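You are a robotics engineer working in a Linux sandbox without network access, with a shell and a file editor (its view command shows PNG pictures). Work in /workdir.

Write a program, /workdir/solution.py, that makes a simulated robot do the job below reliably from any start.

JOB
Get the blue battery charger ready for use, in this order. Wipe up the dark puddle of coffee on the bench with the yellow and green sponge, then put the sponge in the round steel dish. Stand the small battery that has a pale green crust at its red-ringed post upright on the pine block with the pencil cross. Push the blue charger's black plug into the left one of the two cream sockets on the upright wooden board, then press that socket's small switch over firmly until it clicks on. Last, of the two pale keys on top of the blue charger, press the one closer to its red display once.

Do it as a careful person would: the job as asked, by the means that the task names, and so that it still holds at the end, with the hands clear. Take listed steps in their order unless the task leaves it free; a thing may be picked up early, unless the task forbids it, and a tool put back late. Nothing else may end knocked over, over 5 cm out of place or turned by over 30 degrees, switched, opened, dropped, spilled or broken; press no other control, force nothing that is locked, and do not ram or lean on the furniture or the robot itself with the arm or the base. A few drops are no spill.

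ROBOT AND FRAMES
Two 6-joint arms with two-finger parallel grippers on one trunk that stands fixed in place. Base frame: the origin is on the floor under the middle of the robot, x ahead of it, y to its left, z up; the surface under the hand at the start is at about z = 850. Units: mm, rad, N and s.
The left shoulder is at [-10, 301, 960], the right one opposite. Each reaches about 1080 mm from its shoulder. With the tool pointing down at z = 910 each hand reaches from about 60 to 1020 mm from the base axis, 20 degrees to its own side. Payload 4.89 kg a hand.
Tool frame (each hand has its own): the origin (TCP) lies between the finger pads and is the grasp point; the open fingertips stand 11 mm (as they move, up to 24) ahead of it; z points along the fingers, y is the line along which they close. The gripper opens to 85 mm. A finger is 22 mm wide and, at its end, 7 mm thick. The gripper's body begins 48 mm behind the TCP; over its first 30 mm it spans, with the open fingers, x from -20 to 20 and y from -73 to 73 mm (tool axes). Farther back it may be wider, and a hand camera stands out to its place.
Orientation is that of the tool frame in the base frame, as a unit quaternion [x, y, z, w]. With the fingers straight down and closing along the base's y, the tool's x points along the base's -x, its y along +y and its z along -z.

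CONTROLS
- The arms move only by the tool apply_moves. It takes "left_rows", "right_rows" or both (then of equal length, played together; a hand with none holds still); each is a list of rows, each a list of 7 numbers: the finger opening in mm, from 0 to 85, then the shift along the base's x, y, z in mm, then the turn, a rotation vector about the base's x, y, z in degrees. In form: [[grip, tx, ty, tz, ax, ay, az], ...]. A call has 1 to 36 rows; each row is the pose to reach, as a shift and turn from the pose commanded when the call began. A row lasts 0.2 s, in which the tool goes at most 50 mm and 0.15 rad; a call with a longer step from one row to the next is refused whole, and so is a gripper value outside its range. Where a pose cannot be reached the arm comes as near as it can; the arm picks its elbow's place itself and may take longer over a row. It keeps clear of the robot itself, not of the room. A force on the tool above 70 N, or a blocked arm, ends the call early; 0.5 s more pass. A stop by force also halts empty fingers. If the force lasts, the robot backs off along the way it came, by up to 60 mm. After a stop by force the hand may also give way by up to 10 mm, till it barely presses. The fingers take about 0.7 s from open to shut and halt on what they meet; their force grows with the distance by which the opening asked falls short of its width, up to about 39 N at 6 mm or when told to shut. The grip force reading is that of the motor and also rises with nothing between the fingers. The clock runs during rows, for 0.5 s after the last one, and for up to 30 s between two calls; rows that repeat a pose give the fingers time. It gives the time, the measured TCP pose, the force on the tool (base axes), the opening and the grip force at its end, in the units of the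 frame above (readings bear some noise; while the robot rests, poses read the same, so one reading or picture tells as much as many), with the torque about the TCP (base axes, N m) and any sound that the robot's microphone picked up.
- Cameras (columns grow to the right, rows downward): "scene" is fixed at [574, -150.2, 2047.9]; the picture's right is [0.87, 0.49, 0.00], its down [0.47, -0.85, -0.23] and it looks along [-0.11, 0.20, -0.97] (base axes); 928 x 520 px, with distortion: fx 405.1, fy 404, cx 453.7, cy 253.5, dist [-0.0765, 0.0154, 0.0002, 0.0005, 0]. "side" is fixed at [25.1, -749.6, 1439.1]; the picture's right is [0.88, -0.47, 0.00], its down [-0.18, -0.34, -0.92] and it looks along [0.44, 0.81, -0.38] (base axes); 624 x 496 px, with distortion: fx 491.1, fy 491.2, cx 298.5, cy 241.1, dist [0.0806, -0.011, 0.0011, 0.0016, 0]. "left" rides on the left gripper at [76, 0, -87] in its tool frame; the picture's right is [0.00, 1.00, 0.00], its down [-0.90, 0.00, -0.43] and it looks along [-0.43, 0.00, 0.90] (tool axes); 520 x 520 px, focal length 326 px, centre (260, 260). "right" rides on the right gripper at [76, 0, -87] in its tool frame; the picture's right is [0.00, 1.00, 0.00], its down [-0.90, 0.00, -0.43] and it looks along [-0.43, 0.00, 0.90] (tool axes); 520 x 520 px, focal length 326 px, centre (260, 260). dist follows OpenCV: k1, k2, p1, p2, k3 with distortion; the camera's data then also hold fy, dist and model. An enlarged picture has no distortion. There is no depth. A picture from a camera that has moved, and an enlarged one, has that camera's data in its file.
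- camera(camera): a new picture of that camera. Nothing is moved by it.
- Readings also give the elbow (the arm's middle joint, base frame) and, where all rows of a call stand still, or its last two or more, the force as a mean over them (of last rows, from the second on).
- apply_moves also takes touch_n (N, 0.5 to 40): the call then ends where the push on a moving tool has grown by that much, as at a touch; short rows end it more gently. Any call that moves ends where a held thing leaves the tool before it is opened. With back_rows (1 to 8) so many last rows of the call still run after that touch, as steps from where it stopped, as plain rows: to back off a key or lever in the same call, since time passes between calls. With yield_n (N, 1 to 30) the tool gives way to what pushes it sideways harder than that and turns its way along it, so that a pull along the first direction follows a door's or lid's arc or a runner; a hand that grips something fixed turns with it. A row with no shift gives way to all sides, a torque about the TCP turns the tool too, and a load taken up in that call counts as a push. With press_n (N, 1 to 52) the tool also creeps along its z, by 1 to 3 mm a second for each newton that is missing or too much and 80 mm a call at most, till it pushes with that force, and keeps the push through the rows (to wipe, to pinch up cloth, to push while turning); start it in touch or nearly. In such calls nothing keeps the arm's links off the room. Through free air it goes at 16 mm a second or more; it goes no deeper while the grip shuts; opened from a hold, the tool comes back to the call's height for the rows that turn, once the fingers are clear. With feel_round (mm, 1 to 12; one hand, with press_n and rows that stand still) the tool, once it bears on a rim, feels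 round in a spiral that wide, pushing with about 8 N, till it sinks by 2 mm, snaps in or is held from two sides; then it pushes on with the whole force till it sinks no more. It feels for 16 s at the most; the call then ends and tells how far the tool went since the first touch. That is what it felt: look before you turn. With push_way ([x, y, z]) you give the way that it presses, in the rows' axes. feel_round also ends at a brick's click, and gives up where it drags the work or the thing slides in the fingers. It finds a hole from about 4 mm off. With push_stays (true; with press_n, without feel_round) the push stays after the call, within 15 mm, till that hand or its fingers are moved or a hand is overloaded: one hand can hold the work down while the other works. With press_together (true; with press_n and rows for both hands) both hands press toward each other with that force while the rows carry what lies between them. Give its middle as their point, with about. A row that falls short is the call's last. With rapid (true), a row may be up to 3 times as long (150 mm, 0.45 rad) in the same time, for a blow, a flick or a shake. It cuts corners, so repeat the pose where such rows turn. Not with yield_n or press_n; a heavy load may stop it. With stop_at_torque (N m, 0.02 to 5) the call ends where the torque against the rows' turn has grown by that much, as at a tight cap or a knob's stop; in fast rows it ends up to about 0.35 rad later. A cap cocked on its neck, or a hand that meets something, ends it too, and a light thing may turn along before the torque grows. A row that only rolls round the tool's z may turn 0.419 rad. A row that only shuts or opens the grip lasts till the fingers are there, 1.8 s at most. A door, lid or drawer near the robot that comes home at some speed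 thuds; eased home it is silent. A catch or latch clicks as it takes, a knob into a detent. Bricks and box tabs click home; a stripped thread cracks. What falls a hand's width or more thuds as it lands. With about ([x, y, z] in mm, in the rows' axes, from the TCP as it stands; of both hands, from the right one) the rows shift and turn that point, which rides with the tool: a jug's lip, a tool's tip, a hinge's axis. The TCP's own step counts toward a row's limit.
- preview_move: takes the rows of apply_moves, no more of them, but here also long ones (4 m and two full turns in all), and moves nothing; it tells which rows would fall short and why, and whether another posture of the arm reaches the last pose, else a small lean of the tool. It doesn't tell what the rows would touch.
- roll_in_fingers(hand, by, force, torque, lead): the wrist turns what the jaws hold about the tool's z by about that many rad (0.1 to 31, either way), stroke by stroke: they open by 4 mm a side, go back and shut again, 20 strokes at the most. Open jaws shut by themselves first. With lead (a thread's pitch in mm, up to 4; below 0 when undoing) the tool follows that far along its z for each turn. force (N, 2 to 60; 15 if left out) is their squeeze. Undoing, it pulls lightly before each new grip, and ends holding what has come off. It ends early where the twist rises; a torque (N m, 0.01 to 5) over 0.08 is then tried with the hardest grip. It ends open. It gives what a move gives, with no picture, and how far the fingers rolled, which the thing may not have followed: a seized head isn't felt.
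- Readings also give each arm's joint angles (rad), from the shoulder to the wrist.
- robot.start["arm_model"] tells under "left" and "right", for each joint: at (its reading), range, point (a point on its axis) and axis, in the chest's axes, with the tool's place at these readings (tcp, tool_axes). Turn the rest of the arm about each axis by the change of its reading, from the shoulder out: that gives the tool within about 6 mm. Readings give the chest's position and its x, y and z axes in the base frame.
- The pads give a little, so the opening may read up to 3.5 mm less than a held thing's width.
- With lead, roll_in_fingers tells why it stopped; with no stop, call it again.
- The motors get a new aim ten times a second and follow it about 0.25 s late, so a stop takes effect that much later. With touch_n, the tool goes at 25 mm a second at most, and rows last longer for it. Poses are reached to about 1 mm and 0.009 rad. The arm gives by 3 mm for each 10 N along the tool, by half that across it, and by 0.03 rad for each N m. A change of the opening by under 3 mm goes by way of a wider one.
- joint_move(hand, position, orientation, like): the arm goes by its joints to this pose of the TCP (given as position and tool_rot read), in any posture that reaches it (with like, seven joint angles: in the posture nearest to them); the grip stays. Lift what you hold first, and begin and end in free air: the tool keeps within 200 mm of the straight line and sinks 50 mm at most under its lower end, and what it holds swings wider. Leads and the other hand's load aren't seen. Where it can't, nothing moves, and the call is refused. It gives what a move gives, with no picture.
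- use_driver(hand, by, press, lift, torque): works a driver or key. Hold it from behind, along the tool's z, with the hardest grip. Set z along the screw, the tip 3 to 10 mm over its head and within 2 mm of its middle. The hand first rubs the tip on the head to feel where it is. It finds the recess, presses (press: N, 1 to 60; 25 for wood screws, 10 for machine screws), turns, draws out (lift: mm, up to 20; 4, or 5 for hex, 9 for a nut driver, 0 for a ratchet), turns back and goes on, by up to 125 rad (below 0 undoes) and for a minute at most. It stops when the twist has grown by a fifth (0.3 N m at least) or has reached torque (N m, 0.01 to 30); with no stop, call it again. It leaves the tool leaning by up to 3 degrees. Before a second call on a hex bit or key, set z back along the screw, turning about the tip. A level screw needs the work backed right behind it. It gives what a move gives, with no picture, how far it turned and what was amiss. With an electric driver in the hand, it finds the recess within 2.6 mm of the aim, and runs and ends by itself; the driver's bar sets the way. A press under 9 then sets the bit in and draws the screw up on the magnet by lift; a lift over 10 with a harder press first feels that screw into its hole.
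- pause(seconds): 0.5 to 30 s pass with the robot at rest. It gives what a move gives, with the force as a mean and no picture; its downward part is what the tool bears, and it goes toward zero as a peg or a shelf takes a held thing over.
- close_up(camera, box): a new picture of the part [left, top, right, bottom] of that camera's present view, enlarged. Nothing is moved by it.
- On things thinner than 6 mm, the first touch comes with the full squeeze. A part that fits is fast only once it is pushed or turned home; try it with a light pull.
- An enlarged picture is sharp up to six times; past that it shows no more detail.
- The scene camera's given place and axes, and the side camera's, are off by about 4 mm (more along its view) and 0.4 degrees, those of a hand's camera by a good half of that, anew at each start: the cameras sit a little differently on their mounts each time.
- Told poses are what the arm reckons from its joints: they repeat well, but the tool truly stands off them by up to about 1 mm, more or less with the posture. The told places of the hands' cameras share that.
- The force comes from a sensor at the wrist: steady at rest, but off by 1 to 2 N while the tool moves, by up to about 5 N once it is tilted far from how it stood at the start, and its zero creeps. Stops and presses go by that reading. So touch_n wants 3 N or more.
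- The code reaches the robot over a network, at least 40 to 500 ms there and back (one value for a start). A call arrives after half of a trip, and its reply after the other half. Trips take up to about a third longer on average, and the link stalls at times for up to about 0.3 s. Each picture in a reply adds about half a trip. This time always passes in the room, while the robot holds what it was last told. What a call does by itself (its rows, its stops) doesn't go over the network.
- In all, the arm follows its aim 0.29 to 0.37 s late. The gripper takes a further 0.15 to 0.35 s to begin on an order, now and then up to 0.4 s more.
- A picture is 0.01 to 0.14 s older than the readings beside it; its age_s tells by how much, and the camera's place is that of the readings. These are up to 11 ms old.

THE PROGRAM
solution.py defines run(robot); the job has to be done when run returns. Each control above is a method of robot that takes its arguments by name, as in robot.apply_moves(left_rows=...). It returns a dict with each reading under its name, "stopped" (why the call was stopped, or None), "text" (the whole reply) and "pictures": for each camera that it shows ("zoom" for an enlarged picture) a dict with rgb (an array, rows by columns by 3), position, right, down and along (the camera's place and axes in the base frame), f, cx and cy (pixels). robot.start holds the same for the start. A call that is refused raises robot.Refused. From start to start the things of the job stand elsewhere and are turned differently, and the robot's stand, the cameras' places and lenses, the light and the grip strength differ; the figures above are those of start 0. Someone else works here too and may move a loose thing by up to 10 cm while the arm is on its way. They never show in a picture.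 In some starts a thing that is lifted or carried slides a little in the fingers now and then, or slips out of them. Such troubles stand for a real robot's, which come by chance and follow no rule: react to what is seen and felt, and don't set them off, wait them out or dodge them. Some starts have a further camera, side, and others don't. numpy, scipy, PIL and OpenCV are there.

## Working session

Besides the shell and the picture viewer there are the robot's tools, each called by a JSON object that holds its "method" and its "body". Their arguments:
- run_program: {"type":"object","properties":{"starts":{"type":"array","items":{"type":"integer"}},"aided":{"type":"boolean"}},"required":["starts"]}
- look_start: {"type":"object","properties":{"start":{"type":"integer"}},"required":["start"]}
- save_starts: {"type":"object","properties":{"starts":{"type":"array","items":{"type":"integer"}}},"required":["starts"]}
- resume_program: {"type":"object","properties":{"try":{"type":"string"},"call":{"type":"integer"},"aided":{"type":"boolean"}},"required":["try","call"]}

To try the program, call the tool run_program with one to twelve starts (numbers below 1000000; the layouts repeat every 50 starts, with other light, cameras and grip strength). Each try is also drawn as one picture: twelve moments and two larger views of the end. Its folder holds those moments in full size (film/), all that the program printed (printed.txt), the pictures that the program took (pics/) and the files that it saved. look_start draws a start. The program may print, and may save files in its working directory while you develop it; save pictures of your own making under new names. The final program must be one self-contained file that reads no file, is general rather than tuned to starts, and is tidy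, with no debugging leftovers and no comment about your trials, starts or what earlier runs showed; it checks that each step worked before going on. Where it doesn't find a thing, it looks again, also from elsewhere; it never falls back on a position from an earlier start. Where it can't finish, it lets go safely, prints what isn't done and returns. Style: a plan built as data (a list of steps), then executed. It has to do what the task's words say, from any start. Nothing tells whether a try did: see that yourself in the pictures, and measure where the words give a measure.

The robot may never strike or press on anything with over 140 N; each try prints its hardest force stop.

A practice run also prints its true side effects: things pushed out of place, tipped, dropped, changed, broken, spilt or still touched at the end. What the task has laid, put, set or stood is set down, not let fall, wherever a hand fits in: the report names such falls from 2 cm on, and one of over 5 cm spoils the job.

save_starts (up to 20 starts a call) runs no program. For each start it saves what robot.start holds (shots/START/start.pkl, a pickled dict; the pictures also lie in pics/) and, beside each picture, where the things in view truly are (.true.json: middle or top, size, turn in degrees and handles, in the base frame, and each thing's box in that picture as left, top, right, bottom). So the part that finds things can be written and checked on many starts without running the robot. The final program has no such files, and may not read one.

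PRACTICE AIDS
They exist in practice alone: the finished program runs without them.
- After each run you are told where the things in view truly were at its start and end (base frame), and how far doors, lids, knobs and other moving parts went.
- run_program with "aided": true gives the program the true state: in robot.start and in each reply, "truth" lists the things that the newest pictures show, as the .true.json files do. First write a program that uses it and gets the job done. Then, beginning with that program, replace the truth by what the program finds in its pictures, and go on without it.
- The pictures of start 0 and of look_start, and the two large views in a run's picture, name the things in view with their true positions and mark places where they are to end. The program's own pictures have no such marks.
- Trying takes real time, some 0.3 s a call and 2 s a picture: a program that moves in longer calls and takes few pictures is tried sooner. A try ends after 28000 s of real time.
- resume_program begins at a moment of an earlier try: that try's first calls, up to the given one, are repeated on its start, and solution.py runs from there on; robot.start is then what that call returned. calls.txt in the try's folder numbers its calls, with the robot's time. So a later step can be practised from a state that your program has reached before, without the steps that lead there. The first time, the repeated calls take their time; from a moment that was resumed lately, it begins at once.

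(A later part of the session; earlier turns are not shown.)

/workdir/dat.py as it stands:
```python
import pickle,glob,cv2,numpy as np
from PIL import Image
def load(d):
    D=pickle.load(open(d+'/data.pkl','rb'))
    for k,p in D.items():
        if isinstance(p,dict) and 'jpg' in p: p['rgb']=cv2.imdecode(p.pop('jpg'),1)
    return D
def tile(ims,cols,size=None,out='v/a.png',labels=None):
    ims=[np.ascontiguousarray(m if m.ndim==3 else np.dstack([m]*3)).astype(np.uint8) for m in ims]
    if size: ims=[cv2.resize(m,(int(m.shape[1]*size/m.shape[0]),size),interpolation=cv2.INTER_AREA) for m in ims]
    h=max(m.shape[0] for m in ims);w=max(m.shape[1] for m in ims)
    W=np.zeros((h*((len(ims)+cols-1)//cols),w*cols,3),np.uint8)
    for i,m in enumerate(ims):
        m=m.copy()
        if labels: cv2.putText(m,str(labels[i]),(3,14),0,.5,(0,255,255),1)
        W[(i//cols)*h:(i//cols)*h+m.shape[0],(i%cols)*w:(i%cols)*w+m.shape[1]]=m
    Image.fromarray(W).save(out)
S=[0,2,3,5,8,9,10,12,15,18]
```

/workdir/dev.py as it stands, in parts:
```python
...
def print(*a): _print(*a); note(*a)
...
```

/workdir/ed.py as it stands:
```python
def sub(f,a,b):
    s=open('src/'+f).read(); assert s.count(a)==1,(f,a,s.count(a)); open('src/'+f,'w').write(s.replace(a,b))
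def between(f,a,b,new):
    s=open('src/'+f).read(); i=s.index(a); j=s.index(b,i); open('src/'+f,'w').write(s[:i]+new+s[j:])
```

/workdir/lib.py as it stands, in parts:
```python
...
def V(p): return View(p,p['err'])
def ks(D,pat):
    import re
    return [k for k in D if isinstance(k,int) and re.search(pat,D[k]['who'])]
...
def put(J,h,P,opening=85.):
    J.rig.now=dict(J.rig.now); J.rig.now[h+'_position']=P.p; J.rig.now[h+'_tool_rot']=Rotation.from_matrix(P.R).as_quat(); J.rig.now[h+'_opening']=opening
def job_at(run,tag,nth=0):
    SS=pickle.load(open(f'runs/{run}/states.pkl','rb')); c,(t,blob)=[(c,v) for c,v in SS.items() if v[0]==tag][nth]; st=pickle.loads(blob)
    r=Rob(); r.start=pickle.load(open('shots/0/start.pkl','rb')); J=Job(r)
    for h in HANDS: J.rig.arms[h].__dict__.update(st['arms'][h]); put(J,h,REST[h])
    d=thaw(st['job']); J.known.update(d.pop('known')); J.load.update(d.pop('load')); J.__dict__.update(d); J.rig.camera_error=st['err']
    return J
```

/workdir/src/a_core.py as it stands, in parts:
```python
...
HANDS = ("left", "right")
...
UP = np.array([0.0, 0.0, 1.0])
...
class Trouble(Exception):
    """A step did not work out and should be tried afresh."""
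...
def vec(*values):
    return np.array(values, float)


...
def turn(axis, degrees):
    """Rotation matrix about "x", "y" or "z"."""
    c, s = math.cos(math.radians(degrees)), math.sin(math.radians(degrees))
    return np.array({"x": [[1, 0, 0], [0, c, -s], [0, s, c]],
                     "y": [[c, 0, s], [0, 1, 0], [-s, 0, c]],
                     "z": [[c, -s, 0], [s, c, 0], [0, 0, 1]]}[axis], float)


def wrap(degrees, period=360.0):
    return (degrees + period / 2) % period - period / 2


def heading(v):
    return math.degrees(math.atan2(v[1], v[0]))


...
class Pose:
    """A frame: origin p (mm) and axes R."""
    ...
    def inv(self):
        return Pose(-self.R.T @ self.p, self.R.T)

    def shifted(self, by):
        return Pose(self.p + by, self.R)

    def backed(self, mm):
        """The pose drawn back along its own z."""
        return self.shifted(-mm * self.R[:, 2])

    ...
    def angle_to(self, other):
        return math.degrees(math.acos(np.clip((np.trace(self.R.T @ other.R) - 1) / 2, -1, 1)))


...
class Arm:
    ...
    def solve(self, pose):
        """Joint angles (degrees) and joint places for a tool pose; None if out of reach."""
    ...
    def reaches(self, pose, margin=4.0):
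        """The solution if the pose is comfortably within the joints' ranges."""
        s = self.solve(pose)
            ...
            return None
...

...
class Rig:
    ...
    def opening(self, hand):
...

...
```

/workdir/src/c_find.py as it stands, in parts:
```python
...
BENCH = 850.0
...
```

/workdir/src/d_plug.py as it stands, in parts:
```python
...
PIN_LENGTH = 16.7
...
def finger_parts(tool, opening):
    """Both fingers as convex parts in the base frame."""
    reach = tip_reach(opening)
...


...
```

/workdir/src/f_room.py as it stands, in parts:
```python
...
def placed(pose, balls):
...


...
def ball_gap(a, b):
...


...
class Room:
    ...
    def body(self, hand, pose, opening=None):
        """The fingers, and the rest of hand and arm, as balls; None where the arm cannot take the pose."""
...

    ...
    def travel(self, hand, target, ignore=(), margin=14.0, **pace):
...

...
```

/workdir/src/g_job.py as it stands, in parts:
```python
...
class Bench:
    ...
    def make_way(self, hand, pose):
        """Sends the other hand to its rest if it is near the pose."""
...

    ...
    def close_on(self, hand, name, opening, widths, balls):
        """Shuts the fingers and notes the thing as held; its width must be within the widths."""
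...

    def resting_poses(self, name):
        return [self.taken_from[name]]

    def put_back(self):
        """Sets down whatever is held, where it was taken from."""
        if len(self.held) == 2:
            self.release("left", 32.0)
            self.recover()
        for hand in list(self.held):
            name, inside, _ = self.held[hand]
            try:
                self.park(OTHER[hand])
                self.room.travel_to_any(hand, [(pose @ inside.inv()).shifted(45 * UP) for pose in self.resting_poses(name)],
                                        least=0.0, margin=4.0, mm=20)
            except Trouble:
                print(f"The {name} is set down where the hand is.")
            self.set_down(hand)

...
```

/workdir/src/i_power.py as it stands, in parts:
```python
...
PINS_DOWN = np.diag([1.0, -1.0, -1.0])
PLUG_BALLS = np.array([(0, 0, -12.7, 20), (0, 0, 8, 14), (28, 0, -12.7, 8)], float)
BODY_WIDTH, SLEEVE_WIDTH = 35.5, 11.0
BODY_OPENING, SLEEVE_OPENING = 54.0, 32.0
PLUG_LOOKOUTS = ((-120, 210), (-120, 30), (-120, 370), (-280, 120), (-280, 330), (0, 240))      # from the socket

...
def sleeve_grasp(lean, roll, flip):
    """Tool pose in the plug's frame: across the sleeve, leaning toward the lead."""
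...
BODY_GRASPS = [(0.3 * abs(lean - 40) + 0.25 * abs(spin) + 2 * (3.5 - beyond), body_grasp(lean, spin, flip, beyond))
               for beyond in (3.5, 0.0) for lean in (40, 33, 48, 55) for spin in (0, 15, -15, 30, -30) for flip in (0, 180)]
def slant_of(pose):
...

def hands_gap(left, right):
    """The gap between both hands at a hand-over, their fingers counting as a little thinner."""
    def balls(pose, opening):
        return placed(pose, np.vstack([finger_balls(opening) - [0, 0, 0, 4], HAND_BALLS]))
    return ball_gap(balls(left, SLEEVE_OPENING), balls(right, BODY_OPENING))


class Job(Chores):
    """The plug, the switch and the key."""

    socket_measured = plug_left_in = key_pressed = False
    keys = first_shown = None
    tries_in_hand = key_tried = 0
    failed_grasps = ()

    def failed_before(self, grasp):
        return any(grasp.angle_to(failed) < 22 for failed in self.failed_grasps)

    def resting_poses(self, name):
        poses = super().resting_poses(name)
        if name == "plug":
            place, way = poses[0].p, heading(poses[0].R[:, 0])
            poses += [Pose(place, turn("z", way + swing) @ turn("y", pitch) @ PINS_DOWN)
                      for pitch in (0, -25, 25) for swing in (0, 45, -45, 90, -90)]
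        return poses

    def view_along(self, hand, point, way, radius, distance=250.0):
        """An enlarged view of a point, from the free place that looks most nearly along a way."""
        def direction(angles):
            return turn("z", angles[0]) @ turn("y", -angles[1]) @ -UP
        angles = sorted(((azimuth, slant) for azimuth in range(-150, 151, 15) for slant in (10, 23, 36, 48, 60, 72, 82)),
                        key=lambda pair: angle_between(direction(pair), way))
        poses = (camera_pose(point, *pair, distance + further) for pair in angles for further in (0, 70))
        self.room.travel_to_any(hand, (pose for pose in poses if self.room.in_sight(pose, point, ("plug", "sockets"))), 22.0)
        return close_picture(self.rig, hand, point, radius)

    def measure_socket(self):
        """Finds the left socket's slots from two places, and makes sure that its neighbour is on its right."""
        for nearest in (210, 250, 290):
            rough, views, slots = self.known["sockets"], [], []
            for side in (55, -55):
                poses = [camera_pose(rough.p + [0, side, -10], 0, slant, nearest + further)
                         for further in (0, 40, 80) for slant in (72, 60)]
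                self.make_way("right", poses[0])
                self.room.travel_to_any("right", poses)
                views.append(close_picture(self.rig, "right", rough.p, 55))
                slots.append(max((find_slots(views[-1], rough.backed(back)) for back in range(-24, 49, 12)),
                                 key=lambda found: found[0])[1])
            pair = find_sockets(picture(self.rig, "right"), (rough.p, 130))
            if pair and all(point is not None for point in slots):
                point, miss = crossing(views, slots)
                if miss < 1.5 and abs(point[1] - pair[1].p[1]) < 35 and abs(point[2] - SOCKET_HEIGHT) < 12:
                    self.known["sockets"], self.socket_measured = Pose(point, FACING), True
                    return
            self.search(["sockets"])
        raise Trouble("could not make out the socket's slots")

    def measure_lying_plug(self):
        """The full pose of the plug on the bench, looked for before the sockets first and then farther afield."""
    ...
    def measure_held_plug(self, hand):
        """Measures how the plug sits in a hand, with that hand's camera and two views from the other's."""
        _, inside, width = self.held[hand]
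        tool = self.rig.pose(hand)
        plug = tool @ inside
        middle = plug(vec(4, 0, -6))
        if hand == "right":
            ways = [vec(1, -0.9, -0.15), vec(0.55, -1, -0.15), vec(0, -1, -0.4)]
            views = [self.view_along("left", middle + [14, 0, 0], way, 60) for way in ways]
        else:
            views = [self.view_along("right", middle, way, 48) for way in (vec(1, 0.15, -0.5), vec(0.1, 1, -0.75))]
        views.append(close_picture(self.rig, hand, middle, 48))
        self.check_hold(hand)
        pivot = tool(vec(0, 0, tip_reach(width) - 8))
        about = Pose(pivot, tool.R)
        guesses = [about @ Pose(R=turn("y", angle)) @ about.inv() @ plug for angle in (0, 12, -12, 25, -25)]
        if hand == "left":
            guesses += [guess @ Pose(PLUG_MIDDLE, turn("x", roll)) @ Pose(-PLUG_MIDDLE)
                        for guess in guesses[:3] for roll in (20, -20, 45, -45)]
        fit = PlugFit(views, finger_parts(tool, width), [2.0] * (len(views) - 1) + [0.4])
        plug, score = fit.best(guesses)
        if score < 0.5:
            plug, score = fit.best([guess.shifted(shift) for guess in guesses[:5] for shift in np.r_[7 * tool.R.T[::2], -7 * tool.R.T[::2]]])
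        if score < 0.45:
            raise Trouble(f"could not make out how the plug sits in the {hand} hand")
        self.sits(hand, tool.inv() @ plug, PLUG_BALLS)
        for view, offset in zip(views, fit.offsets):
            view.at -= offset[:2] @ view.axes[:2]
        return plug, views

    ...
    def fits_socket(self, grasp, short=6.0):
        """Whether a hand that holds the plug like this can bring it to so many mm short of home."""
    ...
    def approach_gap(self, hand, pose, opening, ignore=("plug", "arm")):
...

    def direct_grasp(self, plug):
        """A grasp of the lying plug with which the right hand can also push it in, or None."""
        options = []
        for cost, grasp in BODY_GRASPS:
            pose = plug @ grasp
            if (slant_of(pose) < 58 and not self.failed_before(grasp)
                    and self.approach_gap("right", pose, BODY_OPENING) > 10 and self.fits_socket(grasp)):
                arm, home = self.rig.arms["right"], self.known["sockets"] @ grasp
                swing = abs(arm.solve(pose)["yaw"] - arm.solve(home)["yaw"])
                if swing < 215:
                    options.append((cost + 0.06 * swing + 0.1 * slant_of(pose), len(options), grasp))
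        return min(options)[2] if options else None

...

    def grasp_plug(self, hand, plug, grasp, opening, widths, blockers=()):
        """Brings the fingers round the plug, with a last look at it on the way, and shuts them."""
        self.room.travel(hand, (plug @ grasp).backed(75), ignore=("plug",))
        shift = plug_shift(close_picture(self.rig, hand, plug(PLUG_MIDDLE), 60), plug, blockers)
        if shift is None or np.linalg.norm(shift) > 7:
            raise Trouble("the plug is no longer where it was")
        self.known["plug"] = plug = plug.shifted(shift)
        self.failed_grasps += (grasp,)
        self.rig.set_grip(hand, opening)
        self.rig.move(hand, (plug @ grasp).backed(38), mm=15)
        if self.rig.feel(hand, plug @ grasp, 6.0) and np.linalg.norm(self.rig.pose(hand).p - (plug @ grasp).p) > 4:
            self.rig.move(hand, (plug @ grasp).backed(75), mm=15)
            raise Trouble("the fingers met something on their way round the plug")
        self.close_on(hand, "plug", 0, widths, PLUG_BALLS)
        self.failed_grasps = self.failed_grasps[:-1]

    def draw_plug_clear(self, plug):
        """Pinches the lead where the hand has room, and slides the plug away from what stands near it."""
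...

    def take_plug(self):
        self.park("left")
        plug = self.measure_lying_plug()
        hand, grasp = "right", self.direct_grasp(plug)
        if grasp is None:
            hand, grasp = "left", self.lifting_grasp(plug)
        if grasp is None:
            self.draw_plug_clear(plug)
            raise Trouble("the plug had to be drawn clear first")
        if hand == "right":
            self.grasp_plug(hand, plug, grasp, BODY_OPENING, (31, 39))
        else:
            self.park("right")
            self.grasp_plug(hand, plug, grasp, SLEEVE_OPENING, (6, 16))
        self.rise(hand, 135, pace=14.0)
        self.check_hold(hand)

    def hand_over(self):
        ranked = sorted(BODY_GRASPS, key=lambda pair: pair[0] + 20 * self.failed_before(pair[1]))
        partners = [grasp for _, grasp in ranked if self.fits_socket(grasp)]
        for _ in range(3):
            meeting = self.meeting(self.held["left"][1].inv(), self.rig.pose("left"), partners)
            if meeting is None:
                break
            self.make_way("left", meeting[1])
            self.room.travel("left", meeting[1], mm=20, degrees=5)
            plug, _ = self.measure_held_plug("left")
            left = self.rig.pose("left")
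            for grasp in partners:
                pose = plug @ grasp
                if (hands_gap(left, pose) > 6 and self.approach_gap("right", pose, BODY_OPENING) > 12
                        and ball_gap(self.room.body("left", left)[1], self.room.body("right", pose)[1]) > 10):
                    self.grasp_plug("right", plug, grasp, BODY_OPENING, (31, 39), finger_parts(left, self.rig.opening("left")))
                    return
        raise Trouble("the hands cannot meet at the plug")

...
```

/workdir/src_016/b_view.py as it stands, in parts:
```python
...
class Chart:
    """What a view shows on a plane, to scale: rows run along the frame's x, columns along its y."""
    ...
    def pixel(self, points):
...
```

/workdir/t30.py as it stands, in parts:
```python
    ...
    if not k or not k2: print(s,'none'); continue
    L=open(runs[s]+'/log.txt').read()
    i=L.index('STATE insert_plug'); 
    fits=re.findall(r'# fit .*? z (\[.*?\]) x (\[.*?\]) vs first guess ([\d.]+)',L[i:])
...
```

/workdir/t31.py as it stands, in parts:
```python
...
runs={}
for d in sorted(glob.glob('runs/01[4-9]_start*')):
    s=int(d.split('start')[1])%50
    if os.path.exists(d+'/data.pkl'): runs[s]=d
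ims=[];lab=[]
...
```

View /workdir/v/a.png

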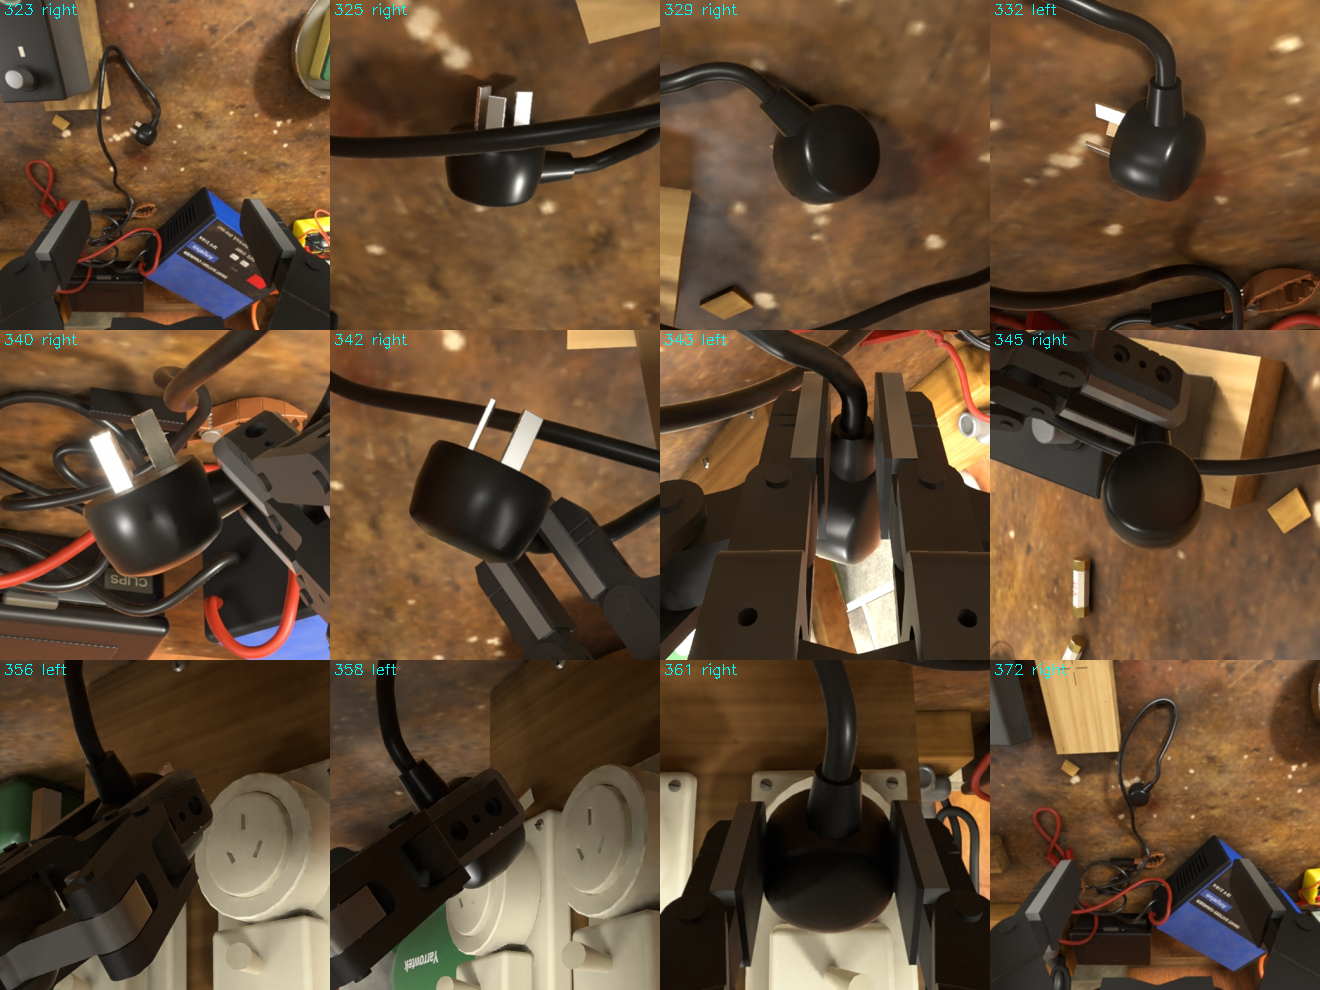

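```bash
cd /workdir && cp -r src src_019 && cat > /tmp/e1.py <<'E'
from ed import *
f='i_power.py'
sub(f,'''PLUG_LOOKOUTS = (''','''TWIST_COST = 100.0
PLUG_LOOKOUTS = (''')
sub(f,'''def hands_gap(left, right):''','''def twist_cost(winding):
    """The cost of bringing the plug to the socket with that winding; a full turn too few or too many coils the lead."""
    return TWIST_COST * (abs(winding - 180) > 180)


def hands_gap(left, right):''')
between(f,'''    failed_grasps = ()
''','''    def view_along(''','''    failed_grasps = ()
    winding = -30.0         # heading of the plug's sleeve, counted on through whole turns; 90 with the lead straight

    def failed_before(self, grasp):
        return any(grasp.angle_to(failed) < 22 for failed in self.failed_grasps)

    def swing(self, hand, start, end):
        """How far (degrees, anticlockwise) a hand turns between two poses, by the way that its wrist allows."""
        first, last = (self.rig.arms[hand].solve(pose) for pose in (start, end))
        return last["yaw"] - first["yaw"] if first and last else 0.0

    def winding_at(self, hand, pose):
        return self.winding + self.swing(hand, self.counted_at[hand], pose)

    def count_winding(self):
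        """Adds to the winding how far the hand that holds the plug has turned since the last count."""
        holders = [hand for hand in self.held if self.held[hand][0] == "plug"]
        if holders:
            self.winding = self.winding_at(holders[-1], self.rig.pose(holders[-1]))
        self.counted_at = {hand: self.rig.pose(hand) for hand in HANDS}

    def release(self, hand, opening):
        self.count_winding()
        super().release(hand, opening)

    def resting_poses(self, hand):
        """The plug is best put down in the open, with its lead untwisted."""
        name, inside, _ = self.held[hand]
        if name != "plug":
            return super().resting_poses(hand)
        places = (vec(*(self.known["sockets"].p[:2] + PLUG_REST), BENCH + PIN_LENGTH), self.taken_from[name].p)
        poses = [(40 * far + 2 * abs(pitch), Pose(place, turn("z", way) @ turn("y", pitch) @ PINS_DOWN))
                 for far, place in enumerate(places) for pitch in (0, -25, 25) for way in range(0, 360, 30)]
        poses = [(cost, pose) for cost, pose in poses + [(60, self.taken_from[name])]
                 if self.room.gap(hand, pose @ inside.inv(), ("arm",)) > 0 and slant_of(pose @ inside.inv()) < 65]
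        return [pose for _, pose in sorted(poses, key=lambda pair: pair[0] + abs(self.winding_at(hand, pair[1] @ inside.inv()) - 50))]

''')
sub(f,'''TWIST_COST = 100.0
''','''TWIST_COST, HAND_OVER_COST = 100.0, 50.0
PLUG_REST = (-60, 270)          # from the socket
''')
between(f,'''    def direct_grasp(''','''    def grasp_plug(''','''    def direct_grasps(self, plug):
        """Grasps of the lying plug with which the right hand can also push it in: (cost, hand, grasp)."""
        for cost, grasp in BODY_GRASPS:
            pose = plug @ grasp
            if (slant_of(pose) < 58 and not self.failed_before(grasp)
                    and self.approach_gap("right", pose, BODY_OPENING) > 10 and self.fits_socket(grasp)):
                swing = self.swing("right", pose, self.known["sockets"] @ grasp)
                yield cost + 0.04 * abs(swing) + 0.1 * slant_of(pose) + twist_cost(self.winding + swing), "right", grasp

    def lifting_grasps(self, plug):
        """Grasps of the lying plug's sleeve, for the left hand, that leave room for the right one: (cost, hand, grasp)."""
        partners = [grasp for cost, grasp in BODY_GRASPS if cost < 5 and self.fits_socket(grasp)]
        for lean, roll, flip in itertools.product((40, 30, 20, 10), range(-180, 180, 15), (0, 180)):
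            grasp = sleeve_grasp(lean, roll, flip)
            pose = plug @ grasp
            if slant_of(pose) < 50 and not self.failed_before(grasp):
                gap = self.approach_gap("left", pose, SLEEVE_OPENING)
                room = max(hands_gap(grasp, partner) for partner in partners) if gap > 5 else 0
                meeting = self.meeting(grasp, pose, self.winding, partners) if room > 9 else None
                if meeting:
                    cramped = max(14 - gap, 0) + max(14 - room, 0) + 0.1 * slant_of(pose) + 11 * abs(pose.R[2, 1])
                    yield HAND_OVER_COST + cramped + meeting[0], "left", grasp

    def meeting(self, grasp, now, winding, partners):
        """Where the left hand, which holds the plug by a grasp, can offer it to the right: (cost, its pose), or None."""
        partners = [partner for partner in partners if hands_gap(grasp, partner) > 9][:6]
        socket, options = self.known["sockets"], []
        for way, pitch, roll in itertools.product(range(0, 181, 30), (-20, 0, 20), range(-100, 101, 20)):
            R = turn("z", way) @ turn("y", pitch) @ turn("x", roll) @ PINS_DOWN
            for extra, place in ((0, (-85, 235, 25)), (1, (-70, 290, 70))):
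                plug = Pose(socket.p + place, R)
                left = plug @ grasp
                if slant_of(left) < 62 and self.rig.arms["left"].reaches(left):
                    first = self.swing("left", now, left)
                    for partner in partners:
                        right = plug @ partner
                        slants = slant_of(left), slant_of(right)
                        if slants[1] < 62 and self.rig.arms["right"].reaches(right):
                            second = self.swing("right", right, socket @ partner)
                            cost = 0.05 * (sum(slants) + max(slants)) + 0.02 * abs(way - 90) + 0.01 * (abs(first) + abs(second))
                            options.append((extra + cost + twist_cost(winding + first + second), len(options), left, right))
        for cost, _, left, right in sorted(options)[:200]:
            if (self.room.gap("left", left, ("plug", "arm"), SLEEVE_WIDTH) > 20
                    and ball_gap(self.room.body("left", left)[1], self.room.body("right", right)[1]) > 12
                    and self.approach_gap("right", right, BODY_OPENING) > 20):
                return cost, left
        return None

''')
sub(f,'''        self.close_on(hand, "plug", 0, widths, PLUG_BALLS)
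''','''        self.count_winding()
        self.close_on(hand, "plug", 0, widths, PLUG_BALLS)
''')
between(f,'''        hand, grasp = "right", self.direct_grasp(plug)''','''        if hand == "right":
            self.grasp_plug''','''        self.winding += wrap(heading(plug.R[:, 0]) - self.winding)
        options = list(self.direct_grasps(plug))
        if not any(cost < HAND_OVER_COST for cost, _, _ in options):
            options += self.lifting_grasps(plug)
        if not options:
            self.draw_plug_clear(plug)
            raise Trouble("the plug had to be drawn clear first")
        _, hand, grasp = min(options, key=lambda option: option[0])
''')
between(f,'''            meeting = self.meeting(self.held''','''        raise Trouble("the hands cannot meet''','''            self.count_winding()
            meeting = self.meeting(self.held["left"][1].inv(), self.rig.pose("left"), self.winding, partners)
            if meeting is None:
                break
            self.make_way("left", meeting[1])
            self.room.travel("left", meeting[1], mm=20, degrees=5)
            plug, _ = self.measure_held_plug("left")
            left = self.rig.pose("left")
            free = [grasp for grasp in partners if hands_gap(left, plug @ grasp) > 6
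                    and self.approach_gap("right", plug @ grasp, BODY_OPENING) > 12
                    and ball_gap(self.room.body("left", left)[1], self.room.body("right", plug @ grasp)[1]) > 10]
            if free:
                grasp = min(free, key=lambda grasp: twist_cost(
                    self.winding_at("left", left) + self.swing("right", plug @ grasp, self.known["sockets"] @ grasp)))
                self.grasp_plug("right", plug, grasp, BODY_OPENING, (31, 39), finger_parts(left, self.rig.opening("left")))
                return
''')
g='g_job.py'
sub(g,'''    def resting_poses(self, name):
        return [self.taken_from[name]]''','''    def resting_poses(self, hand):
        return [self.taken_from[self.held[hand][0]]]''')
sub(g,"for pose in self.resting_poses(name)]","for pose in self.resting_poses(hand)]")
E
python /tmp/e1.py && cat > t32.py <<'E'
from lib import *
import os,sys
from multiprocessing import Pool
runs={}
for d in sorted(glob.glob('runs/01[4-9]_start*')):
    s=int(d.split('start')[1])%50
    if os.path.exists(d+'/data.pkl') and 'STATE insert_plug' in open(d+'/log.txt').read(): runs[s]=d[5:]
def one(s):
    r=runs[s]; D=load('runs/'+r); fk=[k for k in D if isinstance(k,str) and k.startswith('fit')][0]; plug=Pose(D[fk]['p'],D[fk]['R'])
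    J=job_at(r,'take_plug'); J.known['plug']=plug
    t=time.time(); J.winding+=wrap(heading(plug.R[:,0])-J.winding)
    o=list(J.direct_grasps(plug)); d=min([c for c,_,_ in o]+[999])
    if d>=HAND_OVER_COST: o+=J.lifting_grasps(plug)
    if not o: return f'{s} none'
    c,h,g=min(o,key=lambda o:o[0]); out=f'{s} w{J.winding:.0f} tilt{slant_of(plug):.0f} direct {d:.0f} -> {h} {c:.0f} {time.time()-t:.1f}s j6 {J.rig.arms[h].solve(plug@g)["joints"][5]:.0f} slant {slant_of(plug@g):.0f}'
    put(J,h,plug@g,11 if h=='left' else 35); J.count_winding(); J.held[h]=('plug',g.inv(),11); J.load[h]=('plug',placed(g.inv(),PLUG_BALLS)); J.taken_from['plug']=plug
    up=(plug@g).shifted(135*UP); put(J,h,up,11 if h=='left' else 35)
    if h=='right':
        st=J.known['sockets'].backed(46)@g; w=J.room.way(h,up,st); put(J,h,st,35)
        out+=f' way {w and len(w)} home j6 {J.rig.arms[h].solve(J.known["sockets"]@g)["joints"][5]:.0f} end {J.winding_at(h,st):.0f}'
    else:
        partners=[g for _,g in sorted(BODY_GRASPS,key=lambda p:p[0]) if J.fits_socket(g)]
        m=J.meeting(g,up,J.winding,partners); w=J.room.way(h,up,m[1]); put(J,h,m[1],11); P=m[1]@g.inv()
        out+=f' meet {m[0]:.0f} way {w and len(w)} at {J.winding_at(h,m[1]):.0f} h{heading(P.R[:,0]):.0f} ptilt {slant_of(P):.0f} z{P.p[2]:.0f}'
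    rp=J.resting_poses(h); out+=f' rest {len(rp)}'+(f' {J.winding_at(h,rp[0]@g):.0f}' if rp else '')
    return out
with Pool(8) as p:
    for l in p.map(one,sorted(runs)): print(l)
E
nproc; OMP_NUM_THREADS=1 python t32.py
```

```text
2
0 w-99 tilt12 direct 118 -> left 63 8.5s j6 -52 slant 20 meet 7 way 1 at 89 h90 ptilt 28 z1011 rest 27 44
1 w109 tilt3 direct 999 -> left 58 16.1s j6 -37 slant 12 meet 6 way 1 at 96 h90 ptilt 28 z1013 rest 44 90
2 w41 tilt23 direct 9 -> right 9 0.8s j6 152 slant 33 way 1 home j6 4 end 171 rest 35 42
3 w74 tilt11 direct 9 -> right 9 0.8s j6 136 slant 28 way 1 home j6 7 end 187 rest 37 55
4 w41 tilt1 direct 10 -> right 10 0.8s j6 156 slant 41 way 1 home j6 3 end 188 rest 36 58
5 w-144 tilt58 direct 999 -> left 60 19.6s j6 -118 slant 6 meet 9 way 1 at 83 h90 ptilt 44 z1011 rest 1 -144
6 w28 tilt1 direct 14 -> right 14 0.8s j6 167 slant 41 way 1 home j6 -4 end 184 rest 39 56
7 w-44 tilt2 direct 19 -> right 19 0.8s j6 109 slant 34 way 1 home j6 -163 end 190 rest 35 61
8 w83 tilt8 direct 12 -> right 12 0.8s j6 106 slant 39 way 1 home j6 1 end 187 rest 19 56
9 w56 tilt17 direct 8 -> right 8 0.9s j6 142 slant 34 way 1 home j6 -1 end 175 rest 34 48
10 w-108 tilt29 direct 114 -> left 59 17.1s j6 -67 slant 12 meet 7 way 1 at 89 h90 ptilt 28 z1011 rest 36 44
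11 w131 tilt2 direct 13 -> right 13 0.7s j6 79 slant 39 way 1 home j6 20 end 181 rest 31 80
12 w-171 tilt33 direct 999 -> left 59 6.4s j6 -143 slant 9 meet 8 way 1 at 89 h90 ptilt 28 z1012 rest 32 61
13 w131 tilt65 direct 999 -> left 57 21.1s j6 -20 slant 4 meet 6 way 1 at 121 h120 ptilt 44 z1011 rest 1 131
14 w119 tilt4 direct 6 -> right 6 1.1s j6 74 slant 38 way 1 home j6 3 end 179 rest 38 49
15 w-187 tilt65 direct 999 -> left 60 13.1s j6 -158 slant 3 meet 10 way 1 at 84 h90 ptilt 44 z1011 rest 1 -187
16 w73 tilt1 direct 9 -> right 9 0.9s j6 135 slant 39 way 1 home j6 8 end 192 rest 38 60
17 w147 tilt5 direct 999 -> left 72 5.7s j6 -8 slant 38 meet 6 way 1 at 144 h150 ptilt 20 z1011 rest 14 112
18 w-144 tilt55 direct 999 -> left 61 15.5s j6 -117 slant 13 meet 9 way 1 at 84 h90 ptilt 44 z1012 rest 1 -144
19 w-152 tilt64 direct 999 -> left 60 18.2s j6 -114 slant 4 meet 9 way 1 at 85 h90 ptilt 44 z1011 rest 1 -152
20 w-205 tilt58 direct 999 -> left 67 9.3s j6 -169 slant 21 meet 10 way 1 at 78 h90 ptilt 20 z1011 rest 7 -12
21 none
22 w-10 tilt2 direct 17 -> right 17 0.7s j6 66 slant 35 way 1 home j6 -167 end 178 rest 37 53
23 w-76 tilt1 direct 111 -> left 65 5.7s j6 -33 slant 30 meet 7 way 1 at 88 h90 ptilt 28 z1011 rest 25 43
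24 w-157 tilt61 direct 999 -> left 59 10.9s j6 -124 slant 5 meet 9 way 1 at 85 h90 ptilt 44 z1010 rest 1 -157
25 w7 tilt2 direct 999 -> left 61 4.2s j6 35 slant 17 meet 7 way 1 at 83 h90 ptilt 20 z1010 rest 51 0
26 w47 tilt26 direct 9 -> right 9 0.8s j6 171 slant 33 way 1 home j6 8 end 200 rest 33 68
27 w-189 tilt54 direct 999 -> left 60 23.7s j6 -152 slant 3 meet 9 way 1 at 93 h90 ptilt 20 z1010 rest 16 -0
28 w85 tilt0 direct 12 -> right 12 0.8s j6 123 slant 40 way 1 home j6 6 end 186 rest 28 61
29 w-130 tilt38 direct 999 -> left 60 20.6s j6 -101 slant 10 meet 8 way 1 at 88 h90 ptilt 28 z1011 rest 40 62
30 w-96 tilt18 direct 108 -> left 61 11.0s j6 -48 slant 14 meet 7 way 1 at 88 h90 ptilt 28 z1012 rest 35 59
31 w112 tilt1 direct 999 -> left 73 4.8s j6 -49 slant 31 meet 5 way 1 at 101 h90 ptilt 28 z1011 rest 15 67
32 w-183 tilt20 direct 999 -> left 62 14.8s j6 -153 slant 14 meet 9 way 1 at 92 h90 ptilt 0 z1011 rest 15 127
34 w-109 tilt47 direct 999 -> left 59 2.8s j6 -69 slant 9 meet 8 way 1 at 81 h90 ptilt 28 z1011 rest 13 23
35 w3 tilt2 direct 999 -> left 59 7.6s j6 23 slant 18 meet 7 way 1 at 93 h90 ptilt 20 z1011 rest 45 92
36 w-134 tilt64 direct 999 -> left 60 6.9s j6 -101 slant 10 meet 9 way 1 at 84 h90 ptilt 44 z1009 rest 1 -134
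37 w13 tilt1 direct 20 -> right 20 0.6s j6 53 slant 34 way 1 home j6 -157 end 176 rest 31 80
38 w-84 tilt2 direct 20 -> right 20 0.9s j6 145 slant 35 way 1 home j6 -167 end 188 rest 37 38
```

```bash
cd /workdir && cat runs/019_start33/printed.txt | head -4; grep -n "battery" runs/019_start33/log.txt | cut -c1-200 | head -24; python - <<'E'
from lib import *
D=load('runs/019_start33'); K=ks(D,'batter'); print([(k,D[k]['who'][:50]) for k in K][:12])
ims=[D[k]['rgb'] for k in K[:6]]
f=cv2.imread(sorted(glob.glob('runs/019_start33/film/*'))[-1])[:,:,::-1]
tile(ims+[cv2.resize(f[:260,100:360],(520,520))],4,440,labels=K[:6]+['end'])
E
```

```text
Trying to stand the battery on the block: the fingers met something on their way round the battery.
Trying to stand the battery on the block: there is no room for the hand at the battery.
Trying to stand the battery on the block: there is no room for the hand at the battery.
Trying to stand the battery on the block: there is no room for the hand at the battery.
8:   # {'charger': [880.0, 308.0, 942.0], 'puddle': [559.0, 146.0, 850.0], 'sponge': [437.0, 168.0, 881.0], 'dish': [401.0, 358.0, 892.0], 'block': [383.0, -24.0, 885.0], 'sockets': [689.0, -251.0, 98
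44:   # STATE stand_battery call 37 t 97.2
45:38 t101.2 l [359.8, 440.3, 1259.6] F[0.1, -1.0, -0.8] T[0.14, 0.03, 0.0] o85.2/0.1  park < stand_battery  
46:39 t104.1 r [382.1, -24.1, 1095.3] F[0.6, -0.3, 0.2] T[0.06, 0.07, 0.01] o85.2/0.0  travel_to_any < locate < stand_battery  
47:40 pic right picture < look < locate < stand_battery
48:41 t108.6 r [559.9, -280.7, 1154.1] F[-0.1, 0.1, 0.2] T[-0.02, -0.01, -0.01] o85.2/0.1  travel_to_any < locate < reach_round < take_battery < stand_battery  
49:42 pic right picture < look < locate < reach_round < take_battery < stand_battery
50:43 t112.5 r [556.7, -278.4, 1029.1] F[0.1, -0.2, -0.2] T[0.02, 0.0, 0.02] o85.2/0.0  reach_round < take_battery < stand_battery  
51:44 pic right picture < look < reach_round < take_battery < stand_battery
52:45 t115.3 r [556.7, -278.4, 1029.3] F[0.1, -0.4, 0.2] T[0.05, 0.0, 0.02] o85.2/0.1  set_grip < reach_round < take_battery < stand_battery  
53:46 t116.9 r [560.5, -281.0, 979.6] F[-0.1, -0.2, 0.3] T[0.03, -0.02, 0.0] o85.2/0.1  reach_round < take_battery < stand_battery  
54:47 t119.6 r [561.1, -280.6, 953.7] F[-0.3, 0.3, 1.9] T[0.0, -0.03, 0.0] o85.2/0.2 {'touch_n': 7.0} feel < reach_round < take_battery < stand_battery STOP stopped in row 9 (right hand): the force on
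55:48 t122.1 r [560.2, -281.1, 1028.7] F[-0.1, -0.2, -0.4] T[0.02, -0.04, 0.0] o85.2/0.0  reach_round < take_battery < stand_battery  
56:   # Trying to stand the battery on the block: the fingers met something on their way round the battery.
60:52 t130.8 r [381.4, -23.7, 1095.0] F[0.2, -0.4, 0.0] T[0.06, 0.01, 0.0] o85.2/0.1  travel_to_any < locate < stand_battery  
61:53 pic right picture < look < locate < stand_battery
62:54 t135.4 r [560.6, -281.1, 1153.6] F[-0.3, 0.3, -0.3] T[-0.05, -0.04, 0.0] o85.2/0.1  travel_to_any < locate < reach_round < take_battery < stand_battery  
63:55 pic right picture < look < locate < reach_round < take_battery < stand_battery
64:56 t138.9 r [590.3, -364.1, 1154.8] F[0.0, 0.0, 0.2] T[0.0, -0.01, 0.0] o85.2/0.1  travel_to_any < locate < reach_round < take_battery < stand_battery  
65:57 pic right picture < look < locate < reach_round < take_battery < stand_battery
66:58 t141.8 r [590.9, -364.8, 1153.8] F[0.1, 0.1, 0.2] T[-0.02, 0.0, -0.01] o85.2/0.1  travel_to_any < locate < reach_round < drag_battery_clear < take_batte  
67:59 pic right picture < look < locate < reach_round < drag_battery_clear < take_batt
68:   # Trying to stand the battery on the block: there is no room for the hand at the battery.
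82:73 t177.6 l [360.5, 440.7, 1260.2] F[-0.1, -0.4, -0.1] T[0.05, -0.01, 0.03] o85.2/0.0  park < stand_battery  
[(40, 'picture < look < locate < stand_battery'), (42, 'picture < look < locate < reach_round < take_batte'), (44, 'picture < look < reach_round < take_battery < stan'), (53, 'picture < look < locate < stand_battery'), (55, 'picture < look < locate < reach_round < take_batte'), (57, 'picture < look < locate < reach_round < take_batte'), (59, 'picture < look < locate < reach_round < drag_batte'), (75, 'picture < look < locate < stand_battery'), (77, 'picture < look < locate < reach_round < take_batte'), (79, 'picture < look < locate < reach_round < drag_batte'), (95, 'picture < look < locate < stand_battery'), (97, 'picture < look < locate < reach_round < take_batte')]
```

View /workdir/v/a.png

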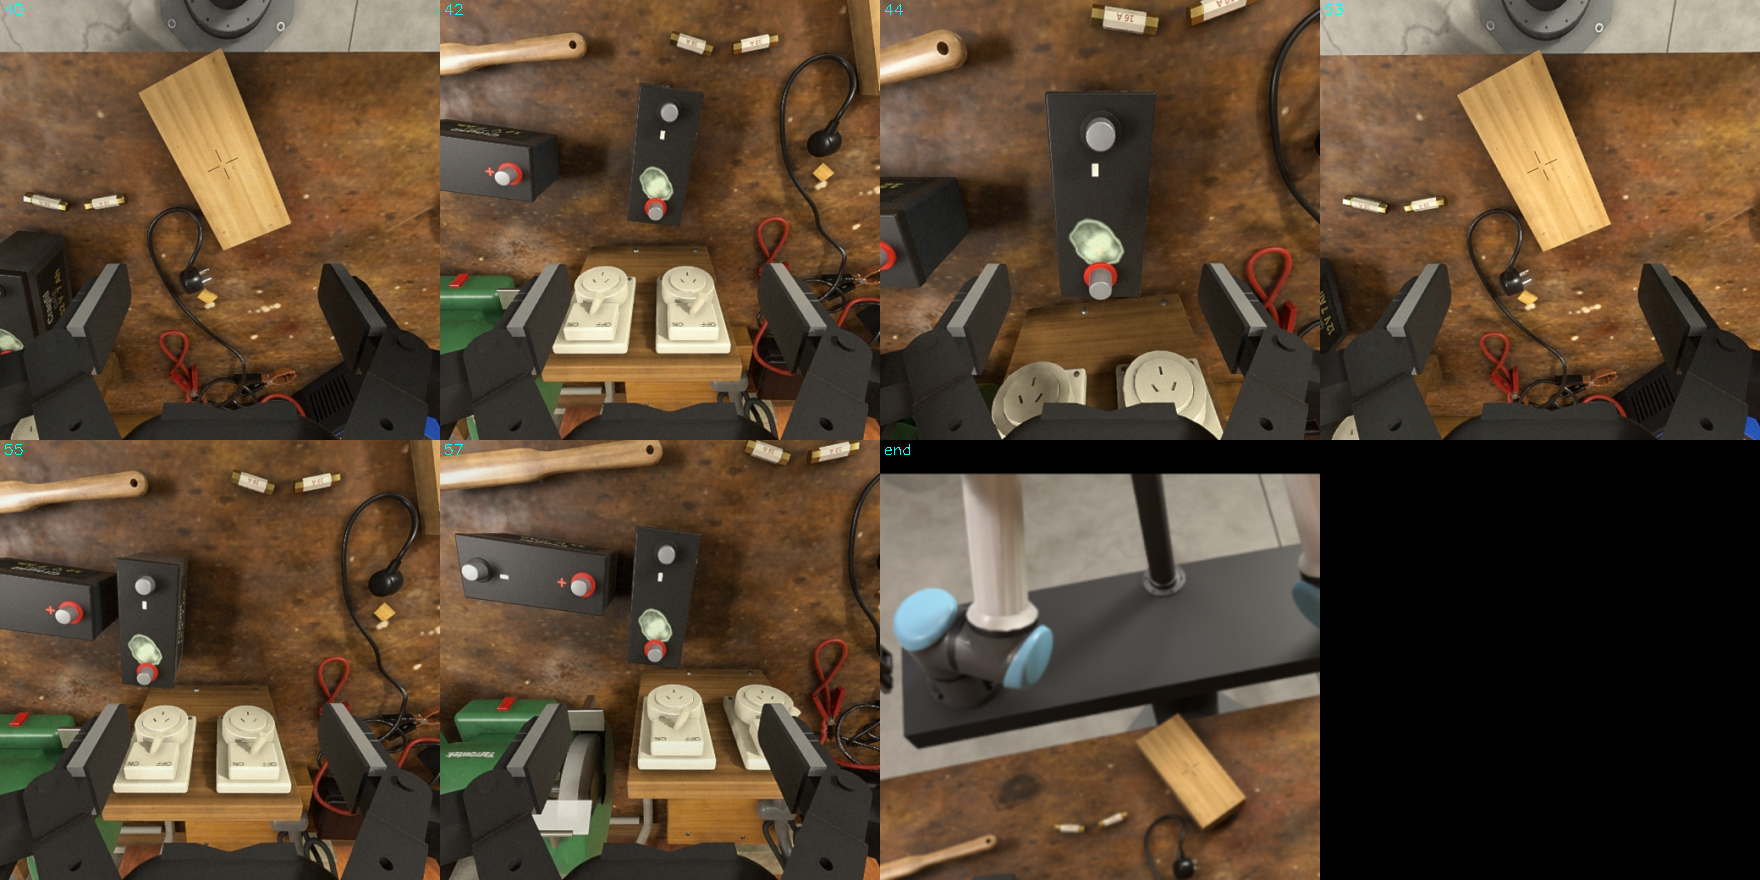

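```bash
cd /workdir && python - <<'E'
import json,glob,numpy as np
rows={}
for d in sorted(glob.glob('shots/*')):
    T={}
    for f in glob.glob(d+'/**/*.true.json',recursive=True):
        j=json.load(open(f)); j=j if isinstance(j,list) else j.get('things',j)
        for t in j: T[t['name']]=t
    sk=[n for n in T if 'socket' in n.lower()]
    if d.endswith('/0'): print({n:{k:v for k,v in t.items() if k not in('name','box')} for n,t in T.items()})
E
ls shots; sed -n '/^def find_battery/,/^def /p' src/c_find.py
```

```text
{'sponge': {'centre': [437.0, -55.0, 866.0], 'corners': [[477.0, -91.0, 853.0], [455.0, -4.0, 853.0], [397.0, -19.0, 853.0], [419.0, -106.0, 879.0]], 'top_z': 882.0}, 'steel parts dish': {'centre': [299.0, 405.0, 871.0], 'size': [150.0, 146.0, 42.0], 'yaw': 95.0, 'tilt': 0, 'foot_top_z': [850.0, 892.0]}, 'gate battery': {'centre': [464.0, -241.0, 897.0], 'size': [151.0, 65.0, 94.0], 'yaw': -94.0, 'tilt': 0, 'foot_top_z': [850.0, 944.0]}, 'marked pine block': {'centre': [269.0, -74.0, 867.0], 'size': [200.0, 90.0, 35.0], 'yaw': -105.0, 'tilt': 0, 'foot_top_z': [850.0, 885.0]}, 'blue charger plug': {'centre': [578.0, -167.0, 872.0], 'size': [37.0, 50.0, 42.0], 'yaw': -9.0, 'tilt': 12, 'foot_top_z': [848.0, 897.0]}, 'inner bench outlet': {'centre': [648.0, -300.0, 1003.0], 'size': [72.0, 108.0, 36.0], 'yaw': -90.0, 'tilt': 90, 'foot_top_z': [949.0, 1057.0]}, 'inner bench outlet switch': {'centre': [625.0, -295.0, 1033.0], 'handles': [[617.0, -292.0, 1033.0]], 'moves': 'turns', 'axis': [0.0, 0.0, 1.0], 'pivot': [636.0, -300.0, 1033.0], 'now': 0.0, 'shut_open': [0.0, 48.0]}, 'rate key': {'centre': [781.0, 224.0, 940.0], 'handles': [[781.0, 224.0, 942.0]], 'moves': 'slides', 'axis': [0.0, 0.0, -1.0], 'now': -0.0, 'shut_open': [0.0, 2.0]}}
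0
1
10
11
12
120
121
122
123
124
125
126
127
128
129
13
14
15
16
17
18
19
2
3
4
5
6
7
70
71
72
73
74
75
76
77
78
79
8
9
def find_battery(view, area, floor=BENCH):
    """The black battery whose pale green crust lies between its middle and a red ring."""
    chart = chart_at(view, floor + BATTERY_SIZE[2], area)
    red, green, blue = np.moveaxis(chart.tint + 0.02, -1, 0)
    black, reds = blackness(chart.rgb, chart.wood), (red > 1.7 * green) & (red > 0.7)
    greenish = (chart.rgb[..., 1] > chart.rgb[..., 2] * 1.06) & (green > 1.45 * red)
    found = []
    for brightness in (1.15, 1.7, 2.3):
        for crust in blobs(chart, (green > brightness) & (green > 1.3 * red) & (blue > 1.6 * red), 8, (500, 1500)):
            away = ndimage.distance_transform_edt(~crust) * chart.mm
            collar = reds & (away < 15)
            if min((greenish & crust).sum() / 120, collar.sum() / 25) * chart.mm ** 2 < 1:
                continue
            if black[(away > 3) & (away < 11)].mean() < 0.3:
                continue
            spot = chart.points[crust].mean(0)
            way = unit(spot - chart.points[collar].mean(0))
            likeness = fill_glints(black | (away < 5) | (reds & (away < 30)), 900 / chart.mm ** 2)
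            allowed = np.linalg.norm(chart.points - spot - CRUST_OFFSET * way, axis=-1) < 15
            score, top = best_rectangle(chart, likeness * 1.0, BATTERY_SIZE, 10.0, allowed, heading(way) + np.arange(-32, 33, 4))
            found.append((score, top @ Pose([top.inv()(spot)[0] + CRUST_OFFSET, 0, 0])))
    score, top = max(found, key=lambda pair: pair[0], default=(0.0, None))
    return (0.5 + 0.5 * score, snap_box(view, top, BATTERY_SIZE, 1, True)[0]) if score > 0.4 else None


def battery_sag(view, top):
```

```bash
cd /workdir && cat > t33.py <<'E'
from lib import *
import os
runs={}
for d in sorted(glob.glob('runs/01[4-9]_start*')):
    s=int(d.split('start')[1])%50
    if os.path.exists(d+'/data.pkl') and 'STATE insert_plug' in open(d+'/log.txt').read(): runs[s]=d[5:]
ims=[];lab=[];P=[]
for s in sorted(runs):
    r=runs[s]; D=load('runs/'+r); J=job_at(r,'take_plug'); so=J.known['sockets'].p
    fk=[k for k in D if isinstance(k,str) and k.startswith('fit')][0]
    J0=job_at(r,'stand_battery'); b=J0.known['battery']
    print(s,'plug',(D[fk]['p']-so)[:2].round(),'block',(J.known['block'].p-so)[:2].round(),'batt',(b.p-so)[:2].round(),round(heading(b.R[:,0])))
    if len(ims)<12:
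        v=V(D[ks(D,'look_round')[1]]); c=Chart(v,Pose([so[0]-100,so[1]-200,944]),220,1.5)
        im=c.rgb.copy()
        for g in range(-400,200,50):
            for a,b_ in (((g,-450),(g,50)),((-350,g),(150,g))):
                q=c.pixel(np.array([[so[0]+a[0],so[1]+a[1],944],[so[0]+b_[0],so[1]+b_[1],944]])).astype(int); cv2.line(im,tuple(q[0].tolist()),tuple(q[1].tolist()),(0,255,255) if g%100==0 else (0,90,90),1)
        ims.append(im); lab.append(s)
tile(ims,4,None,labels=lab)
E
python t33.py
```

```text
0 plug [-53. 139.] block [-360.  226.] batt [-164.   60.] -93
1 plug [-163.  214.] block [-297.  215.] batt [-131.    9.] 61
2 plug [-81. 154.] block [-234.  238.] batt [-122.  -19.] -119
3 plug [-78. 280.] block [-260.  176.] batt [-135.  -44.] -86
4 plug [-107.  148.] block [-321.  180.] batt [-161.   -2.] 69
5 plug [-76. 279.] block [-329.  217.] batt [-134.  -43.] -86
6 plug [-97. 271.] block [-328.  298.] batt [-151.   43.] 94
7 plug [-78. 293.] block [-262.  219.] batt [-137.   24.] 69
8 plug [-192.  231.] block [-298.  261.] batt [-132.   84.] -103
9 plug [-91. 252.] block [-342.  239.] batt [-124.   26.] -65
10 plug [-96. 258.] block [-354.  239.] batt [-125.  -23.] 124
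11 plug [-102.  141.] block [-236.  254.] batt [-178.  -32.] 93
12 plug [-117.  292.] block [-291.  279.] batt [-175.   47.] 91
13 plug [-51. 230.] block [-342.  180.] batt [-158.   17.] -77
14 plug [-150.  258.] block [-357.  195.] batt [-157.  -19.] -102
15 plug [-94. 226.] block [-306.  253.] batt [-174.   -1.] -88
16 plug [-116.  231.] block [-314.  238.] batt [-160.   30.] -112
17 plug [-117.  237.] block [-236.  196.] batt [-136.  -51.] -166
18 plug [-57. 284.] block [-262.  280.] batt [-137.  -16.] 50
19 plug [-89. 134.] block [-354.  159.] batt [-134.  -38.] -87
20 plug [-64. 256.] block [-175.  217.] batt [-129.  -22.] -11
21 plug [-162.  295.] block [-277.  269.] batt [-135.    5.] -145
22 plug [-99. 298.] block [-291.  244.] batt [-161.  -15.] -106
23 plug [-47. 162.] block [-248.  181.] batt [-155.  -14.] 74
24 plug [-87. 267.] block [-285.  251.] batt [-146.   41.] -119
25 plug [-83. 258.] block [-273.  216.] batt [-126.   -9.] -13
26 plug [-62. 270.] block [-319.  293.] batt [-167.   65.] -88
27 plug [-95. 174.] block [-329.  212.] batt [-127.  -29.] -72
28 plug [-49. 224.] block [-248.  251.] batt [-135.  -40.] -86
29 plug [-103.  280.] block [-318.  235.] batt [-135.   39.] -179
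30 plug [-106.  141.] block [-329.  191.] batt [-139.  -70.] 0
31 plug [  3. 296.] block [-267.  193.] batt [-142.   50.] 83
32 plug [-53. 313.] block [-214.  242.] batt [-137.   43.] 36
34 plug [-63. 144.] block [-352.  216.] batt [-132.  -64.] -95
35 plug [-115.  245.] block [-252.  268.] batt [-161.  -18.] 86
36 plug [-43. 255.] block [-303.  283.] batt [-160.   51.] -98
37 plug [-85. 263.] block [-279.  199.] batt [-158.   21.] 95
38 plug [-146.  242.] block [-322.  248.] batt [-144.   67.] -108
```

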